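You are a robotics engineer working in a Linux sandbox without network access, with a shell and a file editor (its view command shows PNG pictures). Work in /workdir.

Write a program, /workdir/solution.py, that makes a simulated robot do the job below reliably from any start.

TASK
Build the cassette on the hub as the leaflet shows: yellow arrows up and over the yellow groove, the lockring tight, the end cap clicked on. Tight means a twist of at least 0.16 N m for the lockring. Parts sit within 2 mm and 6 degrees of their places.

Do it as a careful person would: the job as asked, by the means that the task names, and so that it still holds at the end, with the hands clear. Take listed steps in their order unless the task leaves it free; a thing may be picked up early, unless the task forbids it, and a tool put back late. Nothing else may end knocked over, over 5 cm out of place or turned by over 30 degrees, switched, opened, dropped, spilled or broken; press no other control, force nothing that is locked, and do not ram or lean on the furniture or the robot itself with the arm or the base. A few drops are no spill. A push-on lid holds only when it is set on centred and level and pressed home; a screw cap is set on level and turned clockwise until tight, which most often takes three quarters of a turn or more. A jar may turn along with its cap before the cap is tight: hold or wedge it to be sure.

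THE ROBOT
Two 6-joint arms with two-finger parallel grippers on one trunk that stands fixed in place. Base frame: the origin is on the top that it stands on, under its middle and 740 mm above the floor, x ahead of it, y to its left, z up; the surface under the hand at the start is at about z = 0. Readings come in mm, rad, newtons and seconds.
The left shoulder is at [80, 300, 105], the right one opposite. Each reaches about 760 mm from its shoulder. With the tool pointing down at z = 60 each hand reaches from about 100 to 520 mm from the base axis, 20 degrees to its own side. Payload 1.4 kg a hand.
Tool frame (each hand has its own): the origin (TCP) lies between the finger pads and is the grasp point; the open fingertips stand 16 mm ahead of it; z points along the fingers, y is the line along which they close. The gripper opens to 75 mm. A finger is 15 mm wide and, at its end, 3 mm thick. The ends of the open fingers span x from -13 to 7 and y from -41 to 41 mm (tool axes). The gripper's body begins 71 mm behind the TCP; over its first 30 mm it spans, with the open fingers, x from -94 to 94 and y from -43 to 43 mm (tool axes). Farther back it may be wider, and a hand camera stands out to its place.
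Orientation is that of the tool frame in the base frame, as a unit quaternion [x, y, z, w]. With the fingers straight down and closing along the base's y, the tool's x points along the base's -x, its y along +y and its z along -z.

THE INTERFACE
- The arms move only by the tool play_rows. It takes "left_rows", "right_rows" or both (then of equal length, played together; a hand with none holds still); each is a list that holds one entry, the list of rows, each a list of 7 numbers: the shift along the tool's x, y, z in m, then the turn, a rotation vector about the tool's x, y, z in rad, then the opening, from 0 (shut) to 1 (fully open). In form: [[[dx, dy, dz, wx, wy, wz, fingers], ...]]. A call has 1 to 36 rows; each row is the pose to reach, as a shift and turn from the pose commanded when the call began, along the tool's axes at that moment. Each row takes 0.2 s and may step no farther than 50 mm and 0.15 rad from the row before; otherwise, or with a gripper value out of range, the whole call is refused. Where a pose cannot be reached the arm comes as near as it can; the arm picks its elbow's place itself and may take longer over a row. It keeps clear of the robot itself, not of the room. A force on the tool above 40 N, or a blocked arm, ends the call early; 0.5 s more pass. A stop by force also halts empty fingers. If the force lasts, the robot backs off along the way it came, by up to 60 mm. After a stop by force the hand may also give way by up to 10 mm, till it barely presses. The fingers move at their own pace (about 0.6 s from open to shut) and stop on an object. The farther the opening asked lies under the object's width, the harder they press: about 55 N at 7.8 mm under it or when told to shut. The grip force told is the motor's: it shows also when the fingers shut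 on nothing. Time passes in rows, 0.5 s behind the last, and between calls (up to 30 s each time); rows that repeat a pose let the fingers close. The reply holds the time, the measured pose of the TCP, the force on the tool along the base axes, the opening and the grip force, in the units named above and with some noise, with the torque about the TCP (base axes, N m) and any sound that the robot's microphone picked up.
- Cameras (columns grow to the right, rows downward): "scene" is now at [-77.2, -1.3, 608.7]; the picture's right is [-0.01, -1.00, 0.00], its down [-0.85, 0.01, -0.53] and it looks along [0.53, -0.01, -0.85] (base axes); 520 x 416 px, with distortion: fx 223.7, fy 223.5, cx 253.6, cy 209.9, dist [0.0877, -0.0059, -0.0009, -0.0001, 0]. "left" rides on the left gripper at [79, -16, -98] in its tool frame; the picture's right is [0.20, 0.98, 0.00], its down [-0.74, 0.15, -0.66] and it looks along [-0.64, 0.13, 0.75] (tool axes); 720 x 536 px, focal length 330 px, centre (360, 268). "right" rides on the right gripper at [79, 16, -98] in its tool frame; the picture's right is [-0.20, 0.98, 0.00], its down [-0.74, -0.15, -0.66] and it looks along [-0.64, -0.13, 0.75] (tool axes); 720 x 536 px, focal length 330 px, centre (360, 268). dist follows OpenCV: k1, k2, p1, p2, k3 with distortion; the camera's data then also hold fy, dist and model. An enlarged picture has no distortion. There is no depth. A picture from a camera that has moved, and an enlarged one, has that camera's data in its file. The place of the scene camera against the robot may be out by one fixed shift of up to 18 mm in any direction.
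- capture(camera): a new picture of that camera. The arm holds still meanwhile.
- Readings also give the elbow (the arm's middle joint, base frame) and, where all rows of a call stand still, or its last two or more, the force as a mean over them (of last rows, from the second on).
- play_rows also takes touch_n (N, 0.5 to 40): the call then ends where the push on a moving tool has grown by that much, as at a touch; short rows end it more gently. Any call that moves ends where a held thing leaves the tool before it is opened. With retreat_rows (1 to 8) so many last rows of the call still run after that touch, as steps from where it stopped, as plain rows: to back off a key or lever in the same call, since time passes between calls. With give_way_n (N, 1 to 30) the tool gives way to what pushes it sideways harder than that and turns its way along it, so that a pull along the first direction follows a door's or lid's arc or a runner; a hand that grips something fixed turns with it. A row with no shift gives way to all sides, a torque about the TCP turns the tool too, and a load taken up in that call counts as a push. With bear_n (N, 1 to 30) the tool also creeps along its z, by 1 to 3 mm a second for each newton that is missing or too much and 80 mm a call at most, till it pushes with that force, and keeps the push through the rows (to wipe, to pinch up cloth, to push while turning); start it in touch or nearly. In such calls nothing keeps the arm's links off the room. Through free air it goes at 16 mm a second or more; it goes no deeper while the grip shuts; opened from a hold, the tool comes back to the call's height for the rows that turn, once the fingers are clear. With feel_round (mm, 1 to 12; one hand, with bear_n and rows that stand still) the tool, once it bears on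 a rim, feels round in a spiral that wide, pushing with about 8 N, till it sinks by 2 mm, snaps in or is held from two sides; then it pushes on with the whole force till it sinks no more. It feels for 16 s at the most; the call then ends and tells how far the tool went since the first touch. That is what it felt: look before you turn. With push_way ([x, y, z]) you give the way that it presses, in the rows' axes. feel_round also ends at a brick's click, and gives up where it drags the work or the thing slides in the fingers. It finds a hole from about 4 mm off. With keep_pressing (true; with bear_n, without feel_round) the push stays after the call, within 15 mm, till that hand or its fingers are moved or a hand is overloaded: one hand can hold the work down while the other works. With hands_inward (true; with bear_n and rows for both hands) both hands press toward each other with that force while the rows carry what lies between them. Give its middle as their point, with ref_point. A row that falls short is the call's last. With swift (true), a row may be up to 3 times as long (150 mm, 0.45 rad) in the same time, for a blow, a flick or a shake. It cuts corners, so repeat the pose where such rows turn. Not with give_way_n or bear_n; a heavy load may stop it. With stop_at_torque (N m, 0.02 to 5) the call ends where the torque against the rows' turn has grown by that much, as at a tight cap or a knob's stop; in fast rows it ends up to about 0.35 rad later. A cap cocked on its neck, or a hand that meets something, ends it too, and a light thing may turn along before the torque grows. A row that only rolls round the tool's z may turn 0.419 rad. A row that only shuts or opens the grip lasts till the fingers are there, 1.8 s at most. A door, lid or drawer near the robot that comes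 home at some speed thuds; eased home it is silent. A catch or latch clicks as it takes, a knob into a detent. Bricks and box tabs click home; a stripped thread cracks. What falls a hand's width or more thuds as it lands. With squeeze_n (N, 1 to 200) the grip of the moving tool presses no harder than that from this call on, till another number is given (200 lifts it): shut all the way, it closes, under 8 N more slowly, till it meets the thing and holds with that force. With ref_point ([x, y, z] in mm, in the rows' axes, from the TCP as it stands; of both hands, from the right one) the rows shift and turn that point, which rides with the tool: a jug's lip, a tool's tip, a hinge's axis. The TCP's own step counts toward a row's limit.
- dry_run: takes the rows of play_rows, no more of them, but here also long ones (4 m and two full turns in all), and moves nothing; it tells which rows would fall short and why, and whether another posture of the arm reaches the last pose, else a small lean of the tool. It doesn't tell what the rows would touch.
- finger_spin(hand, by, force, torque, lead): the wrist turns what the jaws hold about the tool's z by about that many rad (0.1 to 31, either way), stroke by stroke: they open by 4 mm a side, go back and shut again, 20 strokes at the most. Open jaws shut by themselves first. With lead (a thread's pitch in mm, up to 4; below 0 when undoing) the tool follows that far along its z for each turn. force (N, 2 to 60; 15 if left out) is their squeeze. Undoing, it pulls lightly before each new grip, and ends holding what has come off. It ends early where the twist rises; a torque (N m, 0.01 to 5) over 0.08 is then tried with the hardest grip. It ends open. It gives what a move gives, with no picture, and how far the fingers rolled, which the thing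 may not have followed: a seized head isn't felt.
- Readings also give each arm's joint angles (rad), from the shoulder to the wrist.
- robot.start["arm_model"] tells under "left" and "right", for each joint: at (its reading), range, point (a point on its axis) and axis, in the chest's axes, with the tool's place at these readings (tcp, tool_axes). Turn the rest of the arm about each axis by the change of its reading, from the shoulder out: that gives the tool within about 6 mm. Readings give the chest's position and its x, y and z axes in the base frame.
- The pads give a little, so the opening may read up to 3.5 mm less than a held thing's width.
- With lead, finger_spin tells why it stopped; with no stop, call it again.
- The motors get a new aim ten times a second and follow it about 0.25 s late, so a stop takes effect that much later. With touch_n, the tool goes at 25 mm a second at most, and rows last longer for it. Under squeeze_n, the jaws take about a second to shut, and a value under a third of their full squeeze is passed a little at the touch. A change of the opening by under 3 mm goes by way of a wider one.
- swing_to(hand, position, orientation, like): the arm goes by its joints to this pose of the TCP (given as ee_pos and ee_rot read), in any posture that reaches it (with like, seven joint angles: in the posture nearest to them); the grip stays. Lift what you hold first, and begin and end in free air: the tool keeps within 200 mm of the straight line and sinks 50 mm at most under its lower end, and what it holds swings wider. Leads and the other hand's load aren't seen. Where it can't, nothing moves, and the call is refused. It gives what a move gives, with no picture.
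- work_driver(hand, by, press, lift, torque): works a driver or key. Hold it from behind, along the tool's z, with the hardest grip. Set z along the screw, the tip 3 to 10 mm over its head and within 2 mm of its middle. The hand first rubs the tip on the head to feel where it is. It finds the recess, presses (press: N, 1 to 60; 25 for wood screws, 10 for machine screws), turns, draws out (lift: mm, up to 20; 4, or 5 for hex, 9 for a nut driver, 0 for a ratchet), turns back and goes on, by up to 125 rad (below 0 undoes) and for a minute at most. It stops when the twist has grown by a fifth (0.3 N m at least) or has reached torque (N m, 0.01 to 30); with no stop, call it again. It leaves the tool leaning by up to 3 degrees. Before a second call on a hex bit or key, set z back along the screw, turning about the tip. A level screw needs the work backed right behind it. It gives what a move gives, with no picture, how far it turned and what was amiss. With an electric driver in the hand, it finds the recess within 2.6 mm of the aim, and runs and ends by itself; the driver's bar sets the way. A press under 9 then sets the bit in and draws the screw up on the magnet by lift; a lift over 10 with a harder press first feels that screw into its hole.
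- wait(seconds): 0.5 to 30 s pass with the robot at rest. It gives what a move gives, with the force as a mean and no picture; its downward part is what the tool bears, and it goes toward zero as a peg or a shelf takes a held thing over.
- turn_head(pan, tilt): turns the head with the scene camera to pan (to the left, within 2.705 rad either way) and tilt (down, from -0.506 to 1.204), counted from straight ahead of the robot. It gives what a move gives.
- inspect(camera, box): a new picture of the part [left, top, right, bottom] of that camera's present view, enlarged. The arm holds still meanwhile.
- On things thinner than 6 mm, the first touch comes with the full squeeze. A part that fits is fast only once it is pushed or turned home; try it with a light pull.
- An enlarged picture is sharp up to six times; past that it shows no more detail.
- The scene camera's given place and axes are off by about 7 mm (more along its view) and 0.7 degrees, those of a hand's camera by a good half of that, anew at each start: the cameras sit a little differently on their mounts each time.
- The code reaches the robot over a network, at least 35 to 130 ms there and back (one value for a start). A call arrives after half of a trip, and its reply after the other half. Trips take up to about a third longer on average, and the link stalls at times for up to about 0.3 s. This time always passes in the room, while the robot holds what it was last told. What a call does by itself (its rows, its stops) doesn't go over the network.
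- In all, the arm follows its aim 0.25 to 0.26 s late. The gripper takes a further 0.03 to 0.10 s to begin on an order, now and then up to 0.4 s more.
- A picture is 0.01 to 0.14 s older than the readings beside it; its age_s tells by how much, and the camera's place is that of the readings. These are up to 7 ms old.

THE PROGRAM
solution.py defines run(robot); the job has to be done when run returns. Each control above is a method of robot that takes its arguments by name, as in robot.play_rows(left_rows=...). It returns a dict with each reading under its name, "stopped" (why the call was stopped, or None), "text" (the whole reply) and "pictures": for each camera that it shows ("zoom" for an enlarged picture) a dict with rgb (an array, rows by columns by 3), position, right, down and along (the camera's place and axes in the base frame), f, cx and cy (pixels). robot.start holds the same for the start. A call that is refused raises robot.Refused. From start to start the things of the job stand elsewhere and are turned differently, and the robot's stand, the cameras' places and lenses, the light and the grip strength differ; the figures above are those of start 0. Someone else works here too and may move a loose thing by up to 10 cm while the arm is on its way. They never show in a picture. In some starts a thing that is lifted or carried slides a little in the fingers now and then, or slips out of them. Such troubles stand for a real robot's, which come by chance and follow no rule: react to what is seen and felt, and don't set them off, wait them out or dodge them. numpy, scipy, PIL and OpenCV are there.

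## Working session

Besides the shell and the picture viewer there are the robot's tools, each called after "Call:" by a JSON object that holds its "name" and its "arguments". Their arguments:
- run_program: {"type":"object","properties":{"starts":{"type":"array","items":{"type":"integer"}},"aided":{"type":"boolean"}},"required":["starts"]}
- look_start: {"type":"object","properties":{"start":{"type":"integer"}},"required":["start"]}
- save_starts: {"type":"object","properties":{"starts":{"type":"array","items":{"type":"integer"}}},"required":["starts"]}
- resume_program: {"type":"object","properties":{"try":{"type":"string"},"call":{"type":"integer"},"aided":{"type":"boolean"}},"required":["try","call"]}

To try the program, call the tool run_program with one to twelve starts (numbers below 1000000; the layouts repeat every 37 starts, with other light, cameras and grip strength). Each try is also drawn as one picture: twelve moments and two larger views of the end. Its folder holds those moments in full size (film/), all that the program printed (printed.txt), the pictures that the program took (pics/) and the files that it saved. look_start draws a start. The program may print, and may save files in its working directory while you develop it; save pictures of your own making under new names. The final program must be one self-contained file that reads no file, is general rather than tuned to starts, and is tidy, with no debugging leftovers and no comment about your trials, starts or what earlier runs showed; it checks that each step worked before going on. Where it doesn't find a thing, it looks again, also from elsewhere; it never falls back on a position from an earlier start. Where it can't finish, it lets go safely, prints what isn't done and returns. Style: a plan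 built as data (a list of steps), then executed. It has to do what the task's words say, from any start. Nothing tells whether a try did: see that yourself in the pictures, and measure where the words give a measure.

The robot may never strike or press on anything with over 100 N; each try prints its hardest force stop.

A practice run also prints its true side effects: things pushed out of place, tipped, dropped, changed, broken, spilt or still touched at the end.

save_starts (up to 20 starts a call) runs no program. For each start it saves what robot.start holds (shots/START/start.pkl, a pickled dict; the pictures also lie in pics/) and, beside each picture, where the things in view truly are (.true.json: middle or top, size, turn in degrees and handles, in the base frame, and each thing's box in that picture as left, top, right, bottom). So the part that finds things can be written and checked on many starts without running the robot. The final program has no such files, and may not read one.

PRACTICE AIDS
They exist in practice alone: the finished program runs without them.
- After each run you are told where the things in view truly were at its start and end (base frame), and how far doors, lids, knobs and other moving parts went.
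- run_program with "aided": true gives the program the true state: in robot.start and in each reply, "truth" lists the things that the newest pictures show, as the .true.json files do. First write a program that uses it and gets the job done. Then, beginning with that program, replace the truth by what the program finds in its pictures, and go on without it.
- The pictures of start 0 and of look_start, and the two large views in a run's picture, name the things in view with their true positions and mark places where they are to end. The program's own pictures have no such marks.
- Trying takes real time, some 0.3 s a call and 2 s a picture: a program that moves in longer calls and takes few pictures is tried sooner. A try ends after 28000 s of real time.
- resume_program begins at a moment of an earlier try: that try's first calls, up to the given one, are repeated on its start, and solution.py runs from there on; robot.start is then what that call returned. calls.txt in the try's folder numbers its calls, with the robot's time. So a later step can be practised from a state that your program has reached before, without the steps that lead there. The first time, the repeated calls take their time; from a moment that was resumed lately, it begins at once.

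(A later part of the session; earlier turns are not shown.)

Call:
{"name": "run_program", "arguments": {"starts": [83,158,104,88,117,81,133,131,86,90]}}

```text
start 83: the program ran to its end; ended at 1329 s after 867 calls; force stops 0; side effects: none; picture: runs/032_start83/film.png
truly, at the start (base frame, mm): twenty-five tooth sprocket middle [387.0, 243.0, 61.0], turned 90.0 degrees; cassette spacer middle [256.0, -210.0, 25.0], turned -90.0 degrees; twenty-three tooth sprocket middle [388.0, 128.0, 57.0], turned 90.0 degrees; cassette spacer middle [256.0, -350.0, 25.0], turned -90.0 degrees; twenty-one tooth sprocket middle [333.0, 128.0, 53.0], turned 90.0 degrees; cassette spacer middle [328.0, -140.0, 25.0], turned -90.0 degrees; nineteen tooth sprocket middle [278.0, 243.0, 49.0], turned 90.0 degrees; cassette spacer middle [328.0, -280.0, 25.0], turned -90.0 degrees; seventeen tooth sprocket middle [333.0, 243.0, 44.0], turned 90.0 degrees; cassette spacer middle [400.0, -140.0, 25.0], turned -90.0 degrees; fifteen tooth sprocket middle [278.0, 128.0, 40.0], turned 90.0 degrees; cassette spacer middle [400.0, -280.0, 25.0], turned -90.0 degrees; fourteen tooth sprocket middle [328.0, -210.0, 25.0], turned -122.0 degrees; cassette spacer middle [400.0, -350.0, 25.0], turned -90.0 degrees; thirteen tooth sprocket middle [256.0, -140.0, 25.0], turned -99.0 degrees; twelve tooth sprocket middle [328.0, -350.0, 26.0], turned -76.0 degrees
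truly, at the end (base frame, mm): twenty-five tooth sprocket middle [348.0, -30.0, 107.0], turned -90.0 degrees; twenty-three tooth sprocket middle [348.0, -30.0, 111.0], turned -91.0 degrees; twenty-one tooth sprocket middle [348.0, -30.0, 115.0], turned -91.0 degrees; nineteen tooth sprocket middle [348.0, -30.0, 119.0], turned -90.0 degrees; seventeen tooth sprocket middle [348.0, -30.0, 123.0], turned -90.0 degrees; fifteen tooth sprocket middle [348.0, -30.0, 127.0], turned -90.0 degrees; fourteen tooth sprocket middle [348.0, -30.0, 130.0], turned -90.0 degrees; cassette spacer middle [348.0, -30.0, 132.0], turned -60.0 degrees; thirteen tooth sprocket middle [348.0, -30.0, 134.0], turned -90.0 degrees; twelve tooth sprocket middle [348.0, -30.0, 137.0], turned -90.0 degrees; eleven tooth sprocket middle [348.0, -30.0, 141.0], turned -90.0 degrees; lockring middle [348.0, -30.0, 145.0], turned 24.0 degrees; axle end cap middle [348.0, -30.0, 153.0], turned -107.0 degrees; hex driver middle [418.0, 397.0, 76.0], turned -90.0 degrees; dust shield middle [276.0, 426.0, 21.0], turned -90.0 degrees; dust shield middle [276.0, 388.0, 21.0], turned -90.0 degrees
498 mount the 13-tooth sprocket has slipped out of the fingers thread_on/bring/go/travel/follow/play/play
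The cassette is built.
real 2715 clock 1328.8

start 158: the program ran to its end; ended at 1241 s after 826 calls; force stops 0; side effects: none; picture: runs/032_start158/film.png
truly, at the start (base frame, mm): twenty-five tooth sprocket middle [387.0, 243.0, 61.0], turned 90.0 degrees; cassette spacer middle [256.0, -210.0, 25.0], turned -90.0 degrees; twenty-three tooth sprocket middle [388.0, 128.0, 57.0], turned 90.0 degrees; cassette spacer middle [256.0, -350.0, 25.0], turned -90.0 degrees; twenty-one tooth sprocket middle [333.0, 128.0, 53.0], turned 90.0 degrees; cassette spacer middle [328.0, -140.0, 25.0], turned -90.0 degrees; nineteen tooth sprocket middle [278.0, 243.0, 49.0], turned 90.0 degrees; cassette spacer middle [328.0, -280.0, 25.0], turned -90.0 degrees; seventeen tooth sprocket middle [333.0, 243.0, 44.0], turned 90.0 degrees; cassette spacer middle [400.0, -140.0, 25.0], turned -90.0 degrees; fifteen tooth sprocket middle [278.0, 128.0, 40.0], turned 90.0 degrees; cassette spacer middle [400.0, -280.0, 25.0], turned -90.0 degrees; fourteen tooth sprocket middle [328.0, -210.0, 25.0], turned -122.0 degrees; cassette spacer middle [400.0, -350.0, 25.0], turned -90.0 degrees; thirteen tooth sprocket middle [256.0, -140.0, 25.0], turned -99.0 degrees; twelve tooth sprocket middle [328.0, -350.0, 26.0], turned -76.0 degrees
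truly, at the end (base frame, mm): twenty-five tooth sprocket middle [348.0, -30.0, 107.0], turned -90.0 degrees; twenty-three tooth sprocket middle [348.0, -30.0, 111.0], turned -90.0 degrees; cassette spacer middle [348.0, -30.0, 128.0], turned -100.0 degrees; twenty-one tooth sprocket middle [348.0, -30.0, 115.0], turned -90.0 degrees; nineteen tooth sprocket middle [348.0, -30.0, 119.0], turned -90.0 degrees; seventeen tooth sprocket middle [348.0, -30.0, 123.0], turned -90.0 degrees; fifteen tooth sprocket middle [348.0, -30.0, 127.0], turned -90.0 degrees; fourteen tooth sprocket middle [348.0, -30.0, 130.0], turned -90.0 degrees; cassette spacer middle [348.0, -30.0, 132.0], turned -60.0 degrees; thirteen tooth sprocket middle [348.0, -30.0, 134.0], turned -90.0 degrees; twelve tooth sprocket middle [348.0, -30.0, 137.0], turned -90.0 degrees; eleven tooth sprocket middle [348.0, -30.0, 141.0], turned -90.0 degrees; lockring middle [348.0, -30.0, 145.0], turned -10.0 degrees; axle end cap middle [348.0, -30.0, 153.0], turned -46.0 degrees; hex driver middle [418.0, 397.0, 76.0], turned -90.0 degrees; dust shield middle [276.0, 426.0, 21.0], turned -90.0 degrees
The cassette is built.
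real 2612 clock 1240.5

start 104: the program ran to its end; ended at 1301 s after 866 calls; force stops 0; side effects: none; picture: runs/032_start104/film.png
truly, at the start (base frame, mm): twenty-five tooth sprocket middle [387.0, 243.0, 61.0], turned 90.0 degrees; cassette spacer middle [256.0, -210.0, 25.0], turned -90.0 degrees; twenty-three tooth sprocket middle [388.0, 128.0, 57.0], turned 90.0 degrees; cassette spacer middle [256.0, -350.0, 25.0], turned -90.0 degrees; twenty-one tooth sprocket middle [333.0, 128.0, 53.0], turned 90.0 degrees; cassette spacer middle [328.0, -140.0, 25.0], turned -90.0 degrees; nineteen tooth sprocket middle [278.0, 243.0, 49.0], turned 90.0 degrees; cassette spacer middle [328.0, -280.0, 25.0], turned -90.0 degrees; seventeen tooth sprocket middle [333.0, 243.0, 44.0], turned 90.0 degrees; cassette spacer middle [400.0, -140.0, 25.0], turned -90.0 degrees; fifteen tooth sprocket middle [278.0, 128.0, 40.0], turned 90.0 degrees; cassette spacer middle [400.0, -280.0, 25.0], turned -90.0 degrees; fourteen tooth sprocket middle [328.0, -210.0, 25.0], turned -122.0 degrees; cassette spacer middle [400.0, -350.0, 25.0], turned -90.0 degrees; thirteen tooth sprocket middle [256.0, -140.0, 25.0], turned -99.0 degrees; twelve tooth sprocket middle [328.0, -350.0, 26.0], turned -76.0 degrees
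truly, at the end (base frame, mm): twenty-five tooth sprocket middle [348.0, -30.0, 107.0], turned -90.0 degrees; twenty-three tooth sprocket middle [348.0, -30.0, 111.0], turned -90.0 degrees; twenty-one tooth sprocket middle [348.0, -30.0, 115.0], turned -90.0 degrees; nineteen tooth sprocket middle [348.0, -30.0, 119.0], turned -90.0 degrees; seventeen tooth sprocket middle [348.0, -30.0, 123.0], turned -90.0 degrees; fifteen tooth sprocket middle [348.0, -30.0, 126.0], turned -90.0 degrees; fourteen tooth sprocket middle [348.0, -30.0, 130.0], turned -90.0 degrees; cassette spacer middle [348.0, -30.0, 132.0], turned -50.0 degrees; thirteen tooth sprocket middle [348.0, -30.0, 134.0], turned -90.0 degrees; twelve tooth sprocket middle [348.0, -30.0, 137.0], turned -90.0 degrees; eleven tooth sprocket middle [348.0, -30.0, 141.0], turned -90.0 degrees; lockring middle [348.0, -30.0, 145.0], turned -132.0 degrees; axle end cap middle [348.0, -30.0, 153.0], turned 22.0 degrees; hex driver middle [418.0, 397.0, 76.0], turned -90.0 degrees; dust shield middle [276.0, 426.0, 21.0], turned -90.0 degrees; dust shield middle [276.0, 388.0, 21.0], turned -90.0 degrees
The cassette is built.
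real 2674 clock 1301.1

start 88: the program ran to its end; ended at 1262 s after 839 calls; force stops 0; side effects: none; picture: runs/032_start88/film.png
truly, at the start (base frame, mm): twenty-five tooth sprocket middle [387.0, 243.0, 61.0], turned 90.0 degrees; cassette spacer middle [256.0, -210.0, 25.0], turned -90.0 degrees; twenty-three tooth sprocket middle [388.0, 128.0, 57.0], turned 90.0 degrees; cassette spacer middle [256.0, -350.0, 25.0], turned -90.0 degrees; twenty-one tooth sprocket middle [333.0, 128.0, 53.0], turned 90.0 degrees; cassette spacer middle [328.0, -140.0, 25.0], turned -90.0 degrees; nineteen tooth sprocket middle [278.0, 243.0, 49.0], turned 90.0 degrees; cassette spacer middle [328.0, -280.0, 25.0], turned -90.0 degrees; seventeen tooth sprocket middle [333.0, 243.0, 44.0], turned 90.0 degrees; cassette spacer middle [400.0, -140.0, 25.0], turned -90.0 degrees; fifteen tooth sprocket middle [278.0, 128.0, 40.0], turned 90.0 degrees; cassette spacer middle [400.0, -280.0, 25.0], turned -90.0 degrees; fourteen tooth sprocket middle [328.0, -210.0, 25.0], turned -122.0 degrees; cassette spacer middle [400.0, -350.0, 25.0], turned -90.0 degrees; thirteen tooth sprocket middle [256.0, -140.0, 25.0], turned -99.0 degrees; twelve tooth sprocket middle [328.0, -350.0, 26.0], turned -76.0 degrees
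truly, at the end (base frame, mm): twenty-five tooth sprocket middle [348.0, -30.0, 107.0], turned -90.0 degrees; twenty-three tooth sprocket middle [348.0, -30.0, 111.0], turned -90.0 degrees; twenty-one tooth sprocket middle [348.0, -30.0, 115.0], turned -90.0 degrees; nineteen tooth sprocket middle [348.0, -30.0, 119.0], turned -90.0 degrees; seventeen tooth sprocket middle [348.0, -30.0, 123.0], turned -90.0 degrees; fifteen tooth sprocket middle [348.0, -30.0, 127.0], turned -90.0 degrees; fourteen tooth sprocket middle [348.0, -30.0, 130.0], turned -90.0 degrees; cassette spacer middle [348.0, -30.0, 132.0], turned -70.0 degrees; thirteen tooth sprocket middle [348.0, -30.0, 134.0], turned -90.0 degrees; twelve tooth sprocket middle [348.0, -30.0, 137.0], turned -90.0 degrees; eleven tooth sprocket middle [348.0, -30.0, 141.0], turned -90.0 degrees; lockring middle [348.0, -30.0, 145.0], turned -73.0 degrees; axle end cap middle [348.0, -30.0, 153.0], turned -96.0 degrees; hex driver middle [418.0, 397.0, 76.0], turned -90.0 degrees; dust shield middle [276.0, 388.0, 21.0], turned -90.0 degrees; dust shield middle [276.0, 426.0, 21.0], turned -90.0 degrees
The cassette is built.
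real 2653 clock 1261.7

start 117: the program ran to its end; ended at 1310 s after 882 calls; force stops 0; side effects: none; picture: runs/032_start117/film.png
truly, at the start (base frame, mm): twenty-five tooth sprocket middle [337.0, -107.0, 61.0], turned 90.0 degrees; cassette spacer middle [206.0, -560.0, 25.0], turned -90.0 degrees; twenty-three tooth sprocket middle [338.0, -222.0, 57.0], turned 90.0 degrees; cassette spacer middle [206.0, -700.0, 25.0], turned -90.0 degrees; twenty-one tooth sprocket middle [283.0, -222.0, 53.0], turned 90.0 degrees; nineteen tooth sprocket middle [228.0, -107.0, 49.0], turned 90.0 degrees; cassette spacer middle [278.0, -630.0, 25.0], turned -90.0 degrees; seventeen tooth sprocket middle [283.0, -107.0, 44.0], turned 90.0 degrees; cassette spacer middle [350.0, -490.0, 25.0], turned -90.0 degrees; fifteen tooth sprocket middle [228.0, -222.0, 40.0], turned 90.0 degrees; cassette spacer middle [350.0, -630.0, 25.0], turned -90.0 degrees; fourteen tooth sprocket middle [278.0, -560.0, 25.0], turned -122.0 degrees; cassette spacer middle [350.0, -700.0, 25.0], turned -90.0 degrees; thirteen tooth sprocket middle [206.0, -490.0, 25.0], turned -99.0 degrees; twelve tooth sprocket middle [278.0, -700.0, 26.0], turned -76.0 degrees; eleven tooth sprocket middle [206.0, -630.0, 26.0], turned -53.0 degrees
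truly, at the end (base frame, mm): twenty-five tooth sprocket middle [298.0, -380.0, 107.0], turned -90.0 degrees; twenty-three tooth sprocket middle [298.0, -380.0, 111.0], turned -90.0 degrees; twenty-one tooth sprocket middle [298.0, -380.0, 115.0], turned -90.0 degrees; nineteen tooth sprocket middle [298.0, -380.0, 119.0], turned -90.0 degrees; seventeen tooth sprocket middle [298.0, -380.0, 123.0], turned -90.0 degrees; fifteen tooth sprocket middle [298.0, -380.0, 126.0], turned -90.0 degrees; fourteen tooth sprocket middle [298.0, -380.0, 130.0], turned -90.0 degrees; cassette spacer middle [298.0, -380.0, 132.0], turned -120.0 degrees; thirteen tooth sprocket middle [298.0, -380.0, 134.0], turned -90.0 degrees; twelve tooth sprocket middle [298.0, -380.0, 137.0], turned -90.0 degrees; eleven tooth sprocket middle [298.0, -380.0, 141.0], turned -90.0 degrees; lockring middle [298.0, -380.0, 145.0], turned -17.0 degrees; axle end cap middle [298.0, -380.0, 153.0], turned 53.0 degrees; inner cage plate middle [343.0, 465.0, 22.0], turned -90.0 degrees; dust shield middle [226.0, 152.0, 21.0], turned -90.0 degrees; pulley bush middle [260.0, 135.0, 23.0], turned -90.0 degrees
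The cassette is built.
real 3134 clock 1310.2

start 81: the program ran to its end; ended at 1348 s after 886 calls; force stops 0; side effects: none; picture: runs/032_start81/film.png
truly, at the start (base frame, mm): twenty-five tooth sprocket middle [337.0, -107.0, 61.0], turned 90.0 degrees; cassette spacer middle [206.0, -560.0, 25.0], turned -90.0 degrees; twenty-three tooth sprocket middle [338.0, -222.0, 57.0], turned 90.0 degrees; cassette spacer middle [206.0, -700.0, 25.0], turned -90.0 degrees; twenty-one tooth sprocket middle [283.0, -222.0, 53.0], turned 90.0 degrees; nineteen tooth sprocket middle [228.0, -107.0, 49.0], turned 90.0 degrees; cassette spacer middle [278.0, -630.0, 25.0], turned -90.0 degrees; seventeen tooth sprocket middle [283.0, -107.0, 44.0], turned 90.0 degrees; cassette spacer middle [350.0, -490.0, 25.0], turned -90.0 degrees; fifteen tooth sprocket middle [228.0, -222.0, 40.0], turned 90.0 degrees; cassette spacer middle [350.0, -630.0, 25.0], turned -90.0 degrees; fourteen tooth sprocket middle [278.0, -560.0, 25.0], turned -122.0 degrees; cassette spacer middle [350.0, -700.0, 25.0], turned -90.0 degrees; thirteen tooth sprocket middle [206.0, -490.0, 25.0], turned -99.0 degrees; twelve tooth sprocket middle [278.0, -700.0, 26.0], turned -76.0 degrees; eleven tooth sprocket middle [206.0, -630.0, 26.0], turned -53.0 degrees
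truly, at the end (base frame, mm): twenty-five tooth sprocket middle [298.0, -380.0, 107.0], turned -90.0 degrees; twenty-three tooth sprocket middle [298.0, -380.0, 111.0], turned -90.0 degrees; twenty-one tooth sprocket middle [298.0, -380.0, 115.0], turned -90.0 degrees; nineteen tooth sprocket middle [298.0, -380.0, 119.0], turned -90.0 degrees; seventeen tooth sprocket middle [298.0, -380.0, 123.0], turned -90.0 degrees; fifteen tooth sprocket middle [298.0, -380.0, 126.0], turned -90.0 degrees; fourteen tooth sprocket middle [298.0, -380.0, 130.0], turned -90.0 degrees; cassette spacer middle [298.0, -380.0, 132.0], turned -119.0 degrees; thirteen tooth sprocket middle [298.0, -380.0, 134.0], turned -90.0 degrees; twelve tooth sprocket middle [298.0, -380.0, 137.0], turned -90.0 degrees; eleven tooth sprocket middle [298.0, -380.0, 141.0], turned -90.0 degrees; lockring middle [298.0, -380.0, 145.0], turned -62.0 degrees; axle end cap middle [298.0, -380.0, 153.0], turned 142.0 degrees; inner cage plate middle [343.0, 465.0, 22.0], turned -90.0 degrees; leaflet middle [545.0, -403.0, 133.0], turned -90.0 degrees; dust shield middle [226.0, 152.0, 21.0], turned -90.0 degrees
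66 clear_away the end cap has slipped out of the fingers stand_up/set_down/go/travel/follow/play/play
The cassette is built.
real 3224 clock 1347.7

start 133: the program ran to its end; ended at 1389 s after 938 calls; force stops 0; side effects: none; picture: runs/032_start133/film.png
truly, at the start (base frame, mm): twenty-five tooth sprocket middle [287.0, -107.0, 61.0], turned 90.0 degrees; cassette spacer middle [156.0, -560.0, 25.0], turned -90.0 degrees; twenty-three tooth sprocket middle [288.0, -222.0, 57.0], turned 90.0 degrees; cassette spacer middle [156.0, -700.0, 25.0], turned -90.0 degrees; twenty-one tooth sprocket middle [233.0, -222.0, 53.0], turned 90.0 degrees; cassette spacer middle [228.0, -490.0, 25.0], turned -90.0 degrees; nineteen tooth sprocket middle [178.0, -107.0, 49.0], turned 90.0 degrees; cassette spacer middle [228.0, -630.0, 25.0], turned -90.0 degrees; seventeen tooth sprocket middle [233.0, -107.0, 44.0], turned 90.0 degrees; fifteen tooth sprocket middle [178.0, -222.0, 40.0], turned 90.0 degrees; cassette spacer middle [300.0, -630.0, 25.0], turned -90.0 degrees; fourteen tooth sprocket middle [228.0, -560.0, 25.0], turned -122.0 degrees; cassette spacer middle [300.0, -700.0, 25.0], turned -90.0 degrees; thirteen tooth sprocket middle [156.0, -490.0, 25.0], turned -99.0 degrees; twelve tooth sprocket middle [228.0, -700.0, 26.0], turned -76.0 degrees; eleven tooth sprocket middle [156.0, -630.0, 26.0], turned -53.0 degrees
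truly, at the end (base frame, mm): twenty-five tooth sprocket middle [248.0, -380.0, 107.0], turned -90.0 degrees; twenty-three tooth sprocket middle [248.0, -380.0, 111.0], turned -90.0 degrees; twenty-one tooth sprocket middle [248.0, -380.0, 115.0], turned -90.0 degrees; nineteen tooth sprocket middle [248.0, -380.0, 119.0], turned -90.0 degrees; seventeen tooth sprocket middle [248.0, -380.0, 123.0], turned -90.0 degrees; fifteen tooth sprocket middle [248.0, -380.0, 126.0], turned -90.0 degrees; fourteen tooth sprocket middle [248.0, -380.0, 130.0], turned -90.0 degrees; cassette spacer middle [248.0, -380.0, 132.0], turned -110.0 degrees; thirteen tooth sprocket middle [248.0, -380.0, 134.0], turned -90.0 degrees; twelve tooth sprocket middle [248.0, -380.0, 137.0], turned -90.0 degrees; eleven tooth sprocket middle [248.0, -380.0, 141.0], turned -90.0 degrees; lockring middle [248.0, -380.0, 145.0], turned 157.0 degrees; axle end cap middle [248.0, -380.0, 153.0], turned -15.0 degrees; inner cage plate middle [293.0, 465.0, 22.0], turned -90.0 degrees; leaflet middle [510.0, -345.0, 133.0], turned -91.0 degrees; leaflet middle [532.0, 280.0, 133.0], turned -90.0 degrees
691 screw_on the lockring is not where it was thread_on/pick_up/fetch/take/grasp/spot
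The cassette is built.
real 3294 clock 1388.6

start 131: the program ran to its end; ended at 1208 s after 744 calls; force stops 0; side effects: none; picture: runs/032_start131/film.png
truly, at the start (base frame, mm): twenty-five tooth sprocket middle [387.0, 243.0, 61.0], turned 90.0 degrees; cassette spacer middle [256.0, -210.0, 25.0], turned -90.0 degrees; twenty-three tooth sprocket middle [388.0, 128.0, 57.0], turned 90.0 degrees; cassette spacer middle [256.0, -350.0, 25.0], turned -90.0 degrees; twenty-one tooth sprocket middle [333.0, 128.0, 53.0], turned 90.0 degrees; cassette spacer middle [328.0, -140.0, 25.0], turned -90.0 degrees; nineteen tooth sprocket middle [278.0, 243.0, 49.0], turned 90.0 degrees; cassette spacer middle [328.0, -280.0, 25.0], turned -90.0 degrees; seventeen tooth sprocket middle [333.0, 243.0, 44.0], turned 90.0 degrees; cassette spacer middle [400.0, -140.0, 25.0], turned -90.0 degrees; fifteen tooth sprocket middle [278.0, 128.0, 40.0], turned 90.0 degrees; cassette spacer middle [400.0, -280.0, 25.0], turned -90.0 degrees; fourteen tooth sprocket middle [328.0, -210.0, 25.0], turned -122.0 degrees; cassette spacer middle [400.0, -350.0, 25.0], turned -90.0 degrees; thirteen tooth sprocket middle [256.0, -140.0, 25.0], turned -99.0 degrees; twelve tooth sprocket middle [328.0, -350.0, 26.0], turned -76.0 degrees
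truly, at the end (base frame, mm): twenty-five tooth sprocket middle [348.0, -30.0, 107.0], turned -90.0 degrees; twenty-three tooth sprocket middle [348.0, -30.0, 111.0], turned -90.0 degrees; twenty-one tooth sprocket middle [348.0, -30.0, 115.0], turned -90.0 degrees; nineteen tooth sprocket middle [348.0, -30.0, 119.0], turned -90.0 degrees; seventeen tooth sprocket middle [348.0, -30.0, 123.0], turned -90.0 degrees; fifteen tooth sprocket middle [348.0, -30.0, 127.0], turned -90.0 degrees; fourteen tooth sprocket middle [348.0, -30.0, 130.0], turned -90.0 degrees; cassette spacer middle [348.0, -30.0, 132.0], turned -70.0 degrees; thirteen tooth sprocket middle [348.0, -30.0, 134.0], turned -90.0 degrees; twelve tooth sprocket middle [348.0, -30.0, 137.0], turned -90.0 degrees; eleven tooth sprocket middle [348.0, -30.0, 141.0], turned -90.0 degrees; lockring middle [348.0, -30.0, 145.0], turned -141.0 degrees; axle end cap middle [348.0, -30.0, 153.0], turned -106.0 degrees; hex driver middle [418.0, 397.0, 76.0], turned -90.0 degrees; dust shield middle [276.0, 426.0, 21.0], turned -90.0 degrees; dust shield middle [276.0, 388.0, 21.0], turned -90.0 degrees
The cassette is built.
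real 2696 clock 1208.2

start 86: the program ran to its end; ended at 1487 s after 1000 calls; force stops 0; side effects: none; picture: runs/032_start86/film.png
truly, at the start (base frame, mm): twenty-five tooth sprocket middle [237.0, -107.0, 61.0], turned 90.0 degrees; cassette spacer middle [106.0, -560.0, 25.0], turned -90.0 degrees; twenty-three tooth sprocket middle [238.0, -222.0, 57.0], turned 90.0 degrees; cassette spacer middle [106.0, -700.0, 25.0], turned -90.0 degrees; twenty-one tooth sprocket middle [183.0, -222.0, 53.0], turned 90.0 degrees; cassette spacer middle [178.0, -490.0, 25.0], turned -90.0 degrees; nineteen tooth sprocket middle [128.0, -107.0, 49.0], turned 90.0 degrees; cassette spacer middle [178.0, -630.0, 25.0], turned -90.0 degrees; seventeen tooth sprocket middle [183.0, -107.0, 44.0], turned 90.0 degrees; cassette spacer middle [250.0, -490.0, 25.0], turned -90.0 degrees; fifteen tooth sprocket middle [128.0, -222.0, 40.0], turned 90.0 degrees; cassette spacer middle [250.0, -630.0, 25.0], turned -90.0 degrees; fourteen tooth sprocket middle [178.0, -560.0, 25.0], turned -122.0 degrees; cassette spacer middle [250.0, -700.0, 25.0], turned -90.0 degrees; thirteen tooth sprocket middle [106.0, -490.0, 25.0], turned -99.0 degrees; twelve tooth sprocket middle [178.0, -700.0, 26.0], turned -76.0 degrees
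truly, at the end (base frame, mm): twenty-five tooth sprocket middle [198.0, -380.0, 107.0], turned -90.0 degrees; twenty-three tooth sprocket middle [198.0, -380.0, 111.0], turned -90.0 degrees; twenty-one tooth sprocket middle [198.0, -380.0, 115.0], turned -90.0 degrees; nineteen tooth sprocket middle [198.0, -380.0, 119.0], turned -90.0 degrees; seventeen tooth sprocket middle [198.0, -380.0, 123.0], turned -90.0 degrees; fifteen tooth sprocket middle [198.0, -380.0, 127.0], turned -90.0 degrees; fourteen tooth sprocket middle [198.0, -380.0, 130.0], turned -90.0 degrees; cassette spacer middle [198.0, -380.0, 132.0], turned -120.0 degrees; thirteen tooth sprocket middle [198.0, -380.0, 134.0], turned -89.0 degrees; twelve tooth sprocket middle [198.0, -380.0, 137.0], turned -90.0 degrees; eleven tooth sprocket middle [198.0, -380.0, 141.0], turned -89.0 degrees; lockring middle [198.0, -380.0, 145.0], turned 67.0 degrees; axle end cap middle [198.0, -380.0, 153.0], turned 126.0 degrees; leaflet middle [482.0, -380.0, 133.0], turned -90.0 degrees; leaflet middle [482.0, 280.0, 133.0], turned -90.0 degrees; pulley bolt middle [266.0, 150.0, 22.0], turned -90.0 degrees
152  ( there is no room where the right arm is to go pass_on/hand_over/go/travel/route )
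The cassette is built.
real 3023 clock 1486.6

start 90: the program ran to its end; ended at 1280 s after 839 calls; force stops 0; side effects: none; picture: runs/032_start90/film.png
truly, at the start (base frame, mm): twenty-five tooth sprocket middle [387.0, 243.0, 61.0], turned 90.0 degrees; cassette spacer middle [256.0, -210.0, 25.0], turned -90.0 degrees; twenty-three tooth sprocket middle [388.0, 128.0, 57.0], turned 90.0 degrees; cassette spacer middle [256.0, -350.0, 25.0], turned -90.0 degrees; twenty-one tooth sprocket middle [333.0, 128.0, 53.0], turned 90.0 degrees; cassette spacer middle [328.0, -140.0, 25.0], turned -90.0 degrees; nineteen tooth sprocket middle [278.0, 243.0, 49.0], turned 90.0 degrees; cassette spacer middle [328.0, -280.0, 25.0], turned -90.0 degrees; seventeen tooth sprocket middle [333.0, 243.0, 44.0], turned 90.0 degrees; cassette spacer middle [400.0, -140.0, 25.0], turned -90.0 degrees; fifteen tooth sprocket middle [278.0, 128.0, 40.0], turned 90.0 degrees; cassette spacer middle [400.0, -280.0, 25.0], turned -90.0 degrees; fourteen tooth sprocket middle [328.0, -210.0, 25.0], turned -122.0 degrees; cassette spacer middle [400.0, -350.0, 25.0], turned -90.0 degrees; thirteen tooth sprocket middle [255.0, -140.0, 25.0], turned -96.0 degrees; twelve tooth sprocket middle [328.0, -350.0, 26.0], turned -76.0 degrees
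truly, at the end (base frame, mm): twenty-five tooth sprocket middle [348.0, -30.0, 107.0], turned -90.0 degrees; twenty-three tooth sprocket middle [348.0, -30.0, 111.0], turned -90.0 degrees; twenty-one tooth sprocket middle [348.0, -30.0, 115.0], turned -90.0 degrees; nineteen tooth sprocket middle [348.0, -30.0, 119.0], turned -90.0 degrees; seventeen tooth sprocket middle [348.0, -30.0, 123.0], turned -90.0 degrees; fifteen tooth sprocket middle [348.0, -30.0, 127.0], turned -91.0 degrees; fourteen tooth sprocket middle [348.0, -30.0, 130.0], turned -90.0 degrees; cassette spacer middle [348.0, -30.0, 132.0], turned -70.0 degrees; thirteen tooth sprocket middle [348.0, -30.0, 134.0], turned -90.0 degrees; twelve tooth sprocket middle [348.0, -30.0, 137.0], turned -90.0 degrees; eleven tooth sprocket middle [348.0, -30.0, 141.0], turned -90.0 degrees; lockring middle [348.0, -30.0, 145.0], turned -73.0 degrees; axle end cap middle [348.0, -30.0, 153.0], turned -56.0 degrees; hex driver middle [418.0, 397.0, 76.0], turned -90.0 degrees; dust shield middle [276.0, 426.0, 21.0], turned -90.0 degrees; dust shield middle [276.0, 388.0, 21.0], turned -90.0 degrees
147 mount the 23-tooth sprocket has slipped out of the fingers thread_on/pick_up/fetch/pass_on/hand_over/go/travel/follow/play/play
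The cassette is built.
real 2690 clock 1279.8
```

```bash
cd /workdir && for d in runs/032_start*; do echo $d; grep STROKE $d/dev.txt | tail -3 | cut -c1-170; grep -i "snap\|click\|crack\|thud" $d/dev.txt | grep text | cut -c1-120; done
```

```text
runs/032_start104
794 STROKE right 0 (np.float64(29.78874684647995), np.float64(0.36)) h -4.212055889870015 [0.27, 0.21, 0.29, 0.29, 0.28, 0.36, -0.01]
816 STROKE right 0 (np.float64(-0.053362830192643776), np.float64(0.47)) h -4.285980945844756 [-0.02, -0.04, -0.02, -0.09, 0.38, 0.47, 0.22]
831 STROKE left 0 (np.float64(0.4047769368983154), np.float64(0.61)) h -4.358819610029684 [0.02, 0.09, -0.08, -0.06, 0.61, 0.21]
858   text: heard: snap
runs/032_start117
808 STROKE right 0 (np.float64(122.58029170111426), 0.0) h -3.675248385538822 [0.0, -0.01, 0.06, 0.01, 0.04, -0.02]
830 STROKE right 0 (np.float64(87.31906948081291), np.float64(0.79)) h -4.013028333512295 [0.33, 0.3, 0.31, 0.28, 0.29, 0.79, 0.22]
845 STROKE right 0 (np.float64(0.324097959990529), np.float64(0.52)) h -4.247304025809228 [0.01, -0.05, 0.01, -0.02, -0.01, 0.52, 0.1]
874   text: heard: snap
runs/032_start131
664 STROKE right 0 (np.float64(125.73040664544565), 0.0) h -3.779488280587003 [-0.02, -0.03, -0.03, -0.02, -0.04, 0.09, 0.02]
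686 STROKE right 0 (np.float64(79.65625033481541), np.float64(0.59)) h -4.140223171550531 [0.28, 0.28, 0.33, 0.32, 0.34, 0.59, 0.13]
707 STROKE right 0 (np.float64(0.0807741944181016), np.float64(0.56)) h -4.31117999548465 [0.0, -0.01, 0.02, -0.03, -0.09, 0.56, 0.31]
736   text: heard: snap
runs/032_start133
868 STROKE right 0 (np.float64(45.270291430767976), np.float64(0.32)) h -4.16933407701157 [0.15, 0.22, 0.25, 0.17, 0.32, 0.3, 0.05]
885 STROKE right 0 (np.float64(0.09783150168307765), np.float64(0.6)) h -4.361778566661087 [0.0, -0.03, 0.07, -0.1, 0.01, 0.6, 0.27]
899 STROKE right 0 (np.float64(0.2223643071477972), np.float64(0.57)) h -4.267457133350916 [0.0, 0.09, 0.16, 0.0, 0.57, 0.22]
930   text: heard: snap
runs/032_start158
748 STROKE right 0 (np.float64(55.020838929003965), np.float64(0.57)) h -4.14804183824063 [0.3, 0.3, 0.3, 0.28, 0.28, 0.57, 0.17]
770 STROKE right 0 (np.float64(0.6959979443007271), np.float64(0.45)) h -4.333048520027802 [-0.03, 0.25, 0.19, 0.3, 0.39, 0.45, 0.19]
790 STROKE right 0 (np.float64(0.7372899359052756), np.float64(0.62)) h -4.248070766936991 [-0.02, -0.11, 0.11, 0.17, 0.38, 0.62, 0.15]
818   text: heard: snap
runs/032_start81
813 STROKE right 0 (np.float64(122.09507996887906), 0.0) h -3.734143473387036 [0.03, 0.03, 0.05, -0.09, 0.1, -0.04]
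833 STROKE right 0 (np.float64(92.24766375081143), np.float64(0.52)) h -4.069104209296768 [0.25, 0.25, 0.27, 0.25, 0.2, 0.52, 0.09]
850 STROKE right 0 (np.float64(0.14178910838609685), np.float64(0.61)) h -4.32217167917031 [0.0, 0.01, -0.02, -0.2, 0.27, 0.61, 0.29]
66   text: heard: thud
878   text: heard: snap
runs/032_start83
796 STROKE right 0 (np.float64(49.1403011935456), np.float64(0.43)) h -4.142245162554445 [0.23, 0.22, 0.26, 0.25, 0.42, 0.43, 0.08]
813 STROKE right 0 (np.float64(0.29339613860776326), np.float64(0.48)) h -4.321193126358452 [-0.03, -0.03, 0.04, 0.08, -0.06, 0.48, 0.06]
830 STROKE right 0 (np.float64(-0.06588346506721379), np.float64(0.55)) h -4.181725443277173 [0.02, -0.05, -0.03, -0.12, -0.11, 0.55, 0.23]
498   text: heard: thud
859   text: heard: snap
runs/032_start86
928 STROKE right 0 (np.float64(72.05035529048064), np.float64(0.33)) h -3.9427264362694814 [0.32, 0.23, 0.18, 0.2, 0.33, 0.26, -0.05]
943 STROKE right 0 (np.float64(0.24570551790289358), np.float64(0.57)) h -4.151010623761778 [0.1, 0.03, -0.01, -0.11, -0.23, 0.57, 0.09]
959 STROKE right 0 (np.float64(-0.028678526918336823), np.float64(0.54)) h -4.050105723888379 [0.03, 0.06, -0.01, -0.17, 0.33, 0.54, 0.2]
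992   text: heard: snap
runs/032_start88
770 STROKE right 0 (np.float64(81.06485120365016), np.float64(0.34)) h -4.105583659710675 [0.27, 0.22, 0.21, 0.25, 0.24, 0.34, 0.02]
786 STROKE right 0 (np.float64(1.1153700848502397), np.float64(0.49)) h -4.325066385444956 [0.03, -0.11, -0.29, -0.24, 0.22, 0.49, 0.11]
806 STROKE right 0 (np.float64(1.4709301685835687), np.float64(0.5)) h -4.248969224141177 [-0.24, -0.21, 0.19, 0.33, 0.31, 0.5, 0.12]
831   text: heard: snap
runs/032_start90
752 STROKE right 0 (np.float64(81.35755785043627), np.float64(0.64)) h -4.10778603942552 [0.19, 0.31, 0.16, 0.25, 0.28, 0.64, 0.15]
774 STROKE right 0 (np.float64(0.40957219450911997), np.float64(0.43)) h -4.311332648130133 [0.43, 0.4, 0.4, 0.11, 0.31, 0.37, 0.15]
799 STROKE right 0 (np.float64(0.3466049491492538), np.float64(0.29)) h -4.237692900597693 [0.12, 0.06, 0.15, 0.15, 0.25, 0.29, 0.12]
831   text: heard: snap
```

View /workdir/runs/032_start81/film.png

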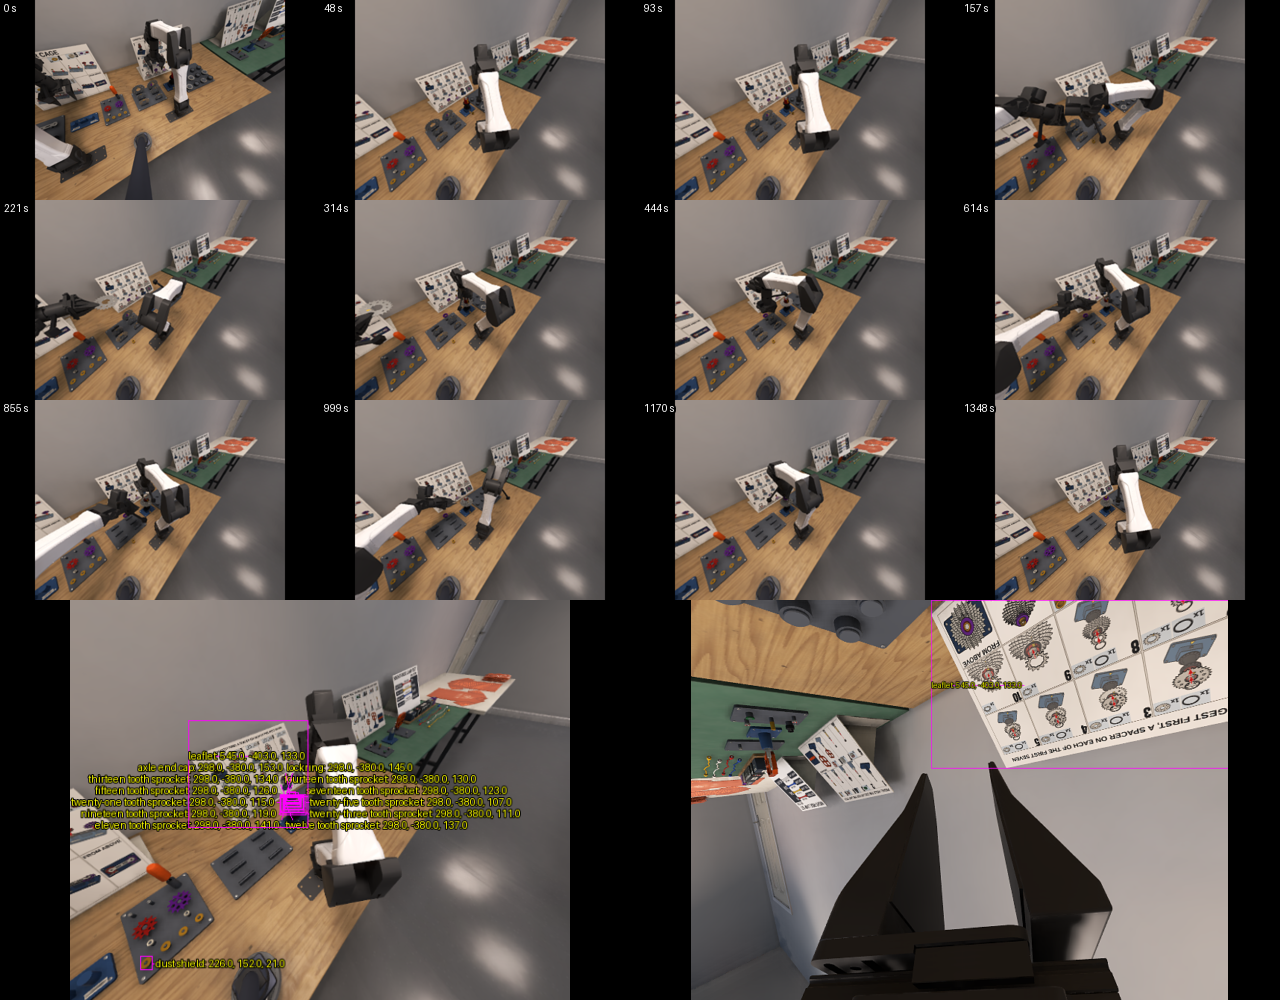

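```bash
cd /workdir && for s in 133:691 81:66 83:498 90:147; do d=runs/032_start${s%%:*}; n=${s##*:}; echo == $d; awk -v n=$n '$1>=n-6 && $1<=n+70' $d/dev.txt | grep -v "   play\|CHECKPOINT\|WATCH" | grep -v "fit.*REJECTED" | grep "TROUBLE\|>>\|IDENT\|=====\|text" | cut -c1-170 | head -24; done
```

```text
== runs/032_start133
686 >> seated 11-tooth sprocket left  t 997.4
687 ===== screw_on lockring t 997.4
687 >> lies_on_hub lockring t 997.4
687 >> take right lockring  t 997.4
691 TROUBLE screw_on the lockring is not where it was ['thread_on', 'pick_up', 'fetch', 'take', 'grasp', 'spot']
691 >> withdraw t 1009.6
691 >> lies_on_hub lockring t 1009.6
691 >> find lockring t 1009.6
691 >> examine lockring  t 1009.6
693 >> identify right lockring  t 1014.5
694 IDENT lockring seed [486.32 -72.96   1.75] (array([489.5 , -73.48,  -2.34]), array([ 0., -0.,  1.]), 'yaw', 0, 'unread', False)
694 >> take right lockring  t 1014.5
706 >> bring right lockring t 1036.3
713 >> thread right lockring t 1054.0
725 >> take_ring lockring t 1078.2
739 >> take_ring lockring t 1099.5
752 >> take_ring lockring t 1121.1
== runs/032_start81
65 >> set_down end cap  t 116.9
66   text: heard: thud
66   text: stopped in row 25 (right hand): the held thing left the tool; the commanded pose is now the measured one
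66 TROUBLE clear_away the end cap has slipped out of the fingers ['stand_up', 'set_down', 'go', 'travel', 'follow', 'play', 'play']
66 >> withdraw t 123.2
66 >> find end cap t 123.2
66 >> examine end cap  t 123.2
68 >> identify right end cap  t 126.1
69 IDENT end cap seed [ 169.67 -139.45    2.93] (array([ 170.44, -139.64,    1.24]), array([ 0.01, -0.01,  1.  ]), 'yaw', 0, 'unread', False)
69 ===== read_arrows 14 13 12 11 t 126.1
72 >> read_arrow  14-tooth sprocket t 138.4
73 >> read_arrow  13-tooth sprocket t 138.4
74 >> read_arrow  12-tooth sprocket t 138.4
75 >> read_arrow  11-tooth sprocket t 138.4
75 ===== read_arrows 25 23 21 19 17 15 t 138.4
78 >> read_arrow  25-tooth sprocket t 147.0
79 >> read_arrow  23-tooth sprocket t 147.0
80 >> read_arrow  21-tooth sprocket t 147.0
81 >> read_arrow  19-tooth sprocket t 147.0
82 >> read_arrow  17-tooth sprocket t 147.0
83 >> read_arrow  15-tooth sprocket t 147.0
83 ===== mount 25 t 147.0
83 >> lies_on_hub 25-tooth sprocket t 147.0
83 >> take left 25-tooth sprocket  t 147.0
== runs/032_start83
495 >> bring right 13-tooth sprocket t 785.7
498   text: heard: thud
498   text: stopped in row 8 (right hand): the held thing left the tool; the commanded pose is now the measured one
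498 TROUBLE mount the 13-tooth sprocket has slipped out of the fingers ['thread_on', 'bring', 'go', 'travel', 'follow', 'play', 'play']
498 >> withdraw t 791.2
498 >> lies_on_hub 13-tooth sprocket t 791.2
498 >> find 13-tooth sprocket t 791.2
498 >> examine 13-tooth sprocket  t 791.2
500 >> identify right 13-tooth sprocket  t 793.4
501 IDENT 13-tooth sprocket seed [ 291.42 -102.47  164.75] lost
501 >> examine 13-tooth sprocket  t 793.4
503 >> identify right 13-tooth sprocket  t 799.6
504 IDENT 13-tooth sprocket seed [ 258.56 -140.79   24.67] lost
507 >> examine 13-tooth sprocket  t 811.5
509 >> identify right 13-tooth sprocket  t 819.1
510 >> read_arrow  13-tooth sprocket t 819.1
510 IDENT 13-tooth sprocket seed [248.56  33.1   -0.17] (array([247.48,  33.41,   1.76]), array([ 0.01, -0.  ,  1.  ]), 'yaw', 12, 'unread', True)
510 >> scoop 13-tooth sprocket t 819.1
510 >> take left 13-tooth sprocket  t 819.1
523 >> read_in_hand left 13-tooth sprocket t 841.1
530 >> read_arrow  13-tooth sprocket t 856.5
530 >> pass_on 13-tooth sprocket t 856.5
530 >> hand_over 13-tooth sprocket    t 856.5
546 >> bring right 13-tooth sprocket t 878.8
== runs/032_start90
146 >> pass_on 23-tooth sprocket  t 245.0
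146 >> hand_over 23-tooth sprocket    t 245.0
147   text: stopped in row 14 (left hand): the held thing left the tool; the commanded pose is now the measured one
147 TROUBLE mount the 23-tooth sprocket has slipped out of the fingers ['thread_on', 'pick_up', 'fetch', 'pass_on', 'hand_over', 'go', 'travel', 'follow', 'play', 'play']
147 >> withdraw t 248.4
147 >> lies_on_hub 23-tooth sprocket t 248.4
147 >> find 23-tooth sprocket t 248.4
147 >> examine 23-tooth sprocket  t 248.4
149 >> identify left 23-tooth sprocket  t 251.6
150 IDENT 23-tooth sprocket seed [410.79 107.79 115.47] lost
150 >> examine 23-tooth sprocket  t 251.6
152 >> identify left 23-tooth sprocket  t 261.4
153 >> read_arrow  23-tooth sprocket t 261.4
153 IDENT 23-tooth sprocket seed [387.09 123.05  57.35] (array([388.26, 122.65,  56.99]), array([-1.  ,  0.02,  0.03]), 'yaw', -53, 'unread', False)
153 >> take left 23-tooth sprocket  t 261.4
164 >> pass_on 23-tooth sprocket  t 281.6
164 >> hand_over 23-tooth sprocket    t 281.6
179 >> bring right 23-tooth sprocket t 308.0
186 >> thread right 23-tooth sprocket t 323.3
196 >> let_down right 23-tooth sprocket t 338.0
199 >> seated 23-tooth sprocket left  t 343.7
200 ===== mount s2 t 343.7
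200 >> lies_on_hub spacer 2 t 343.7
200 >> take right spacer 2  t 343.7
```

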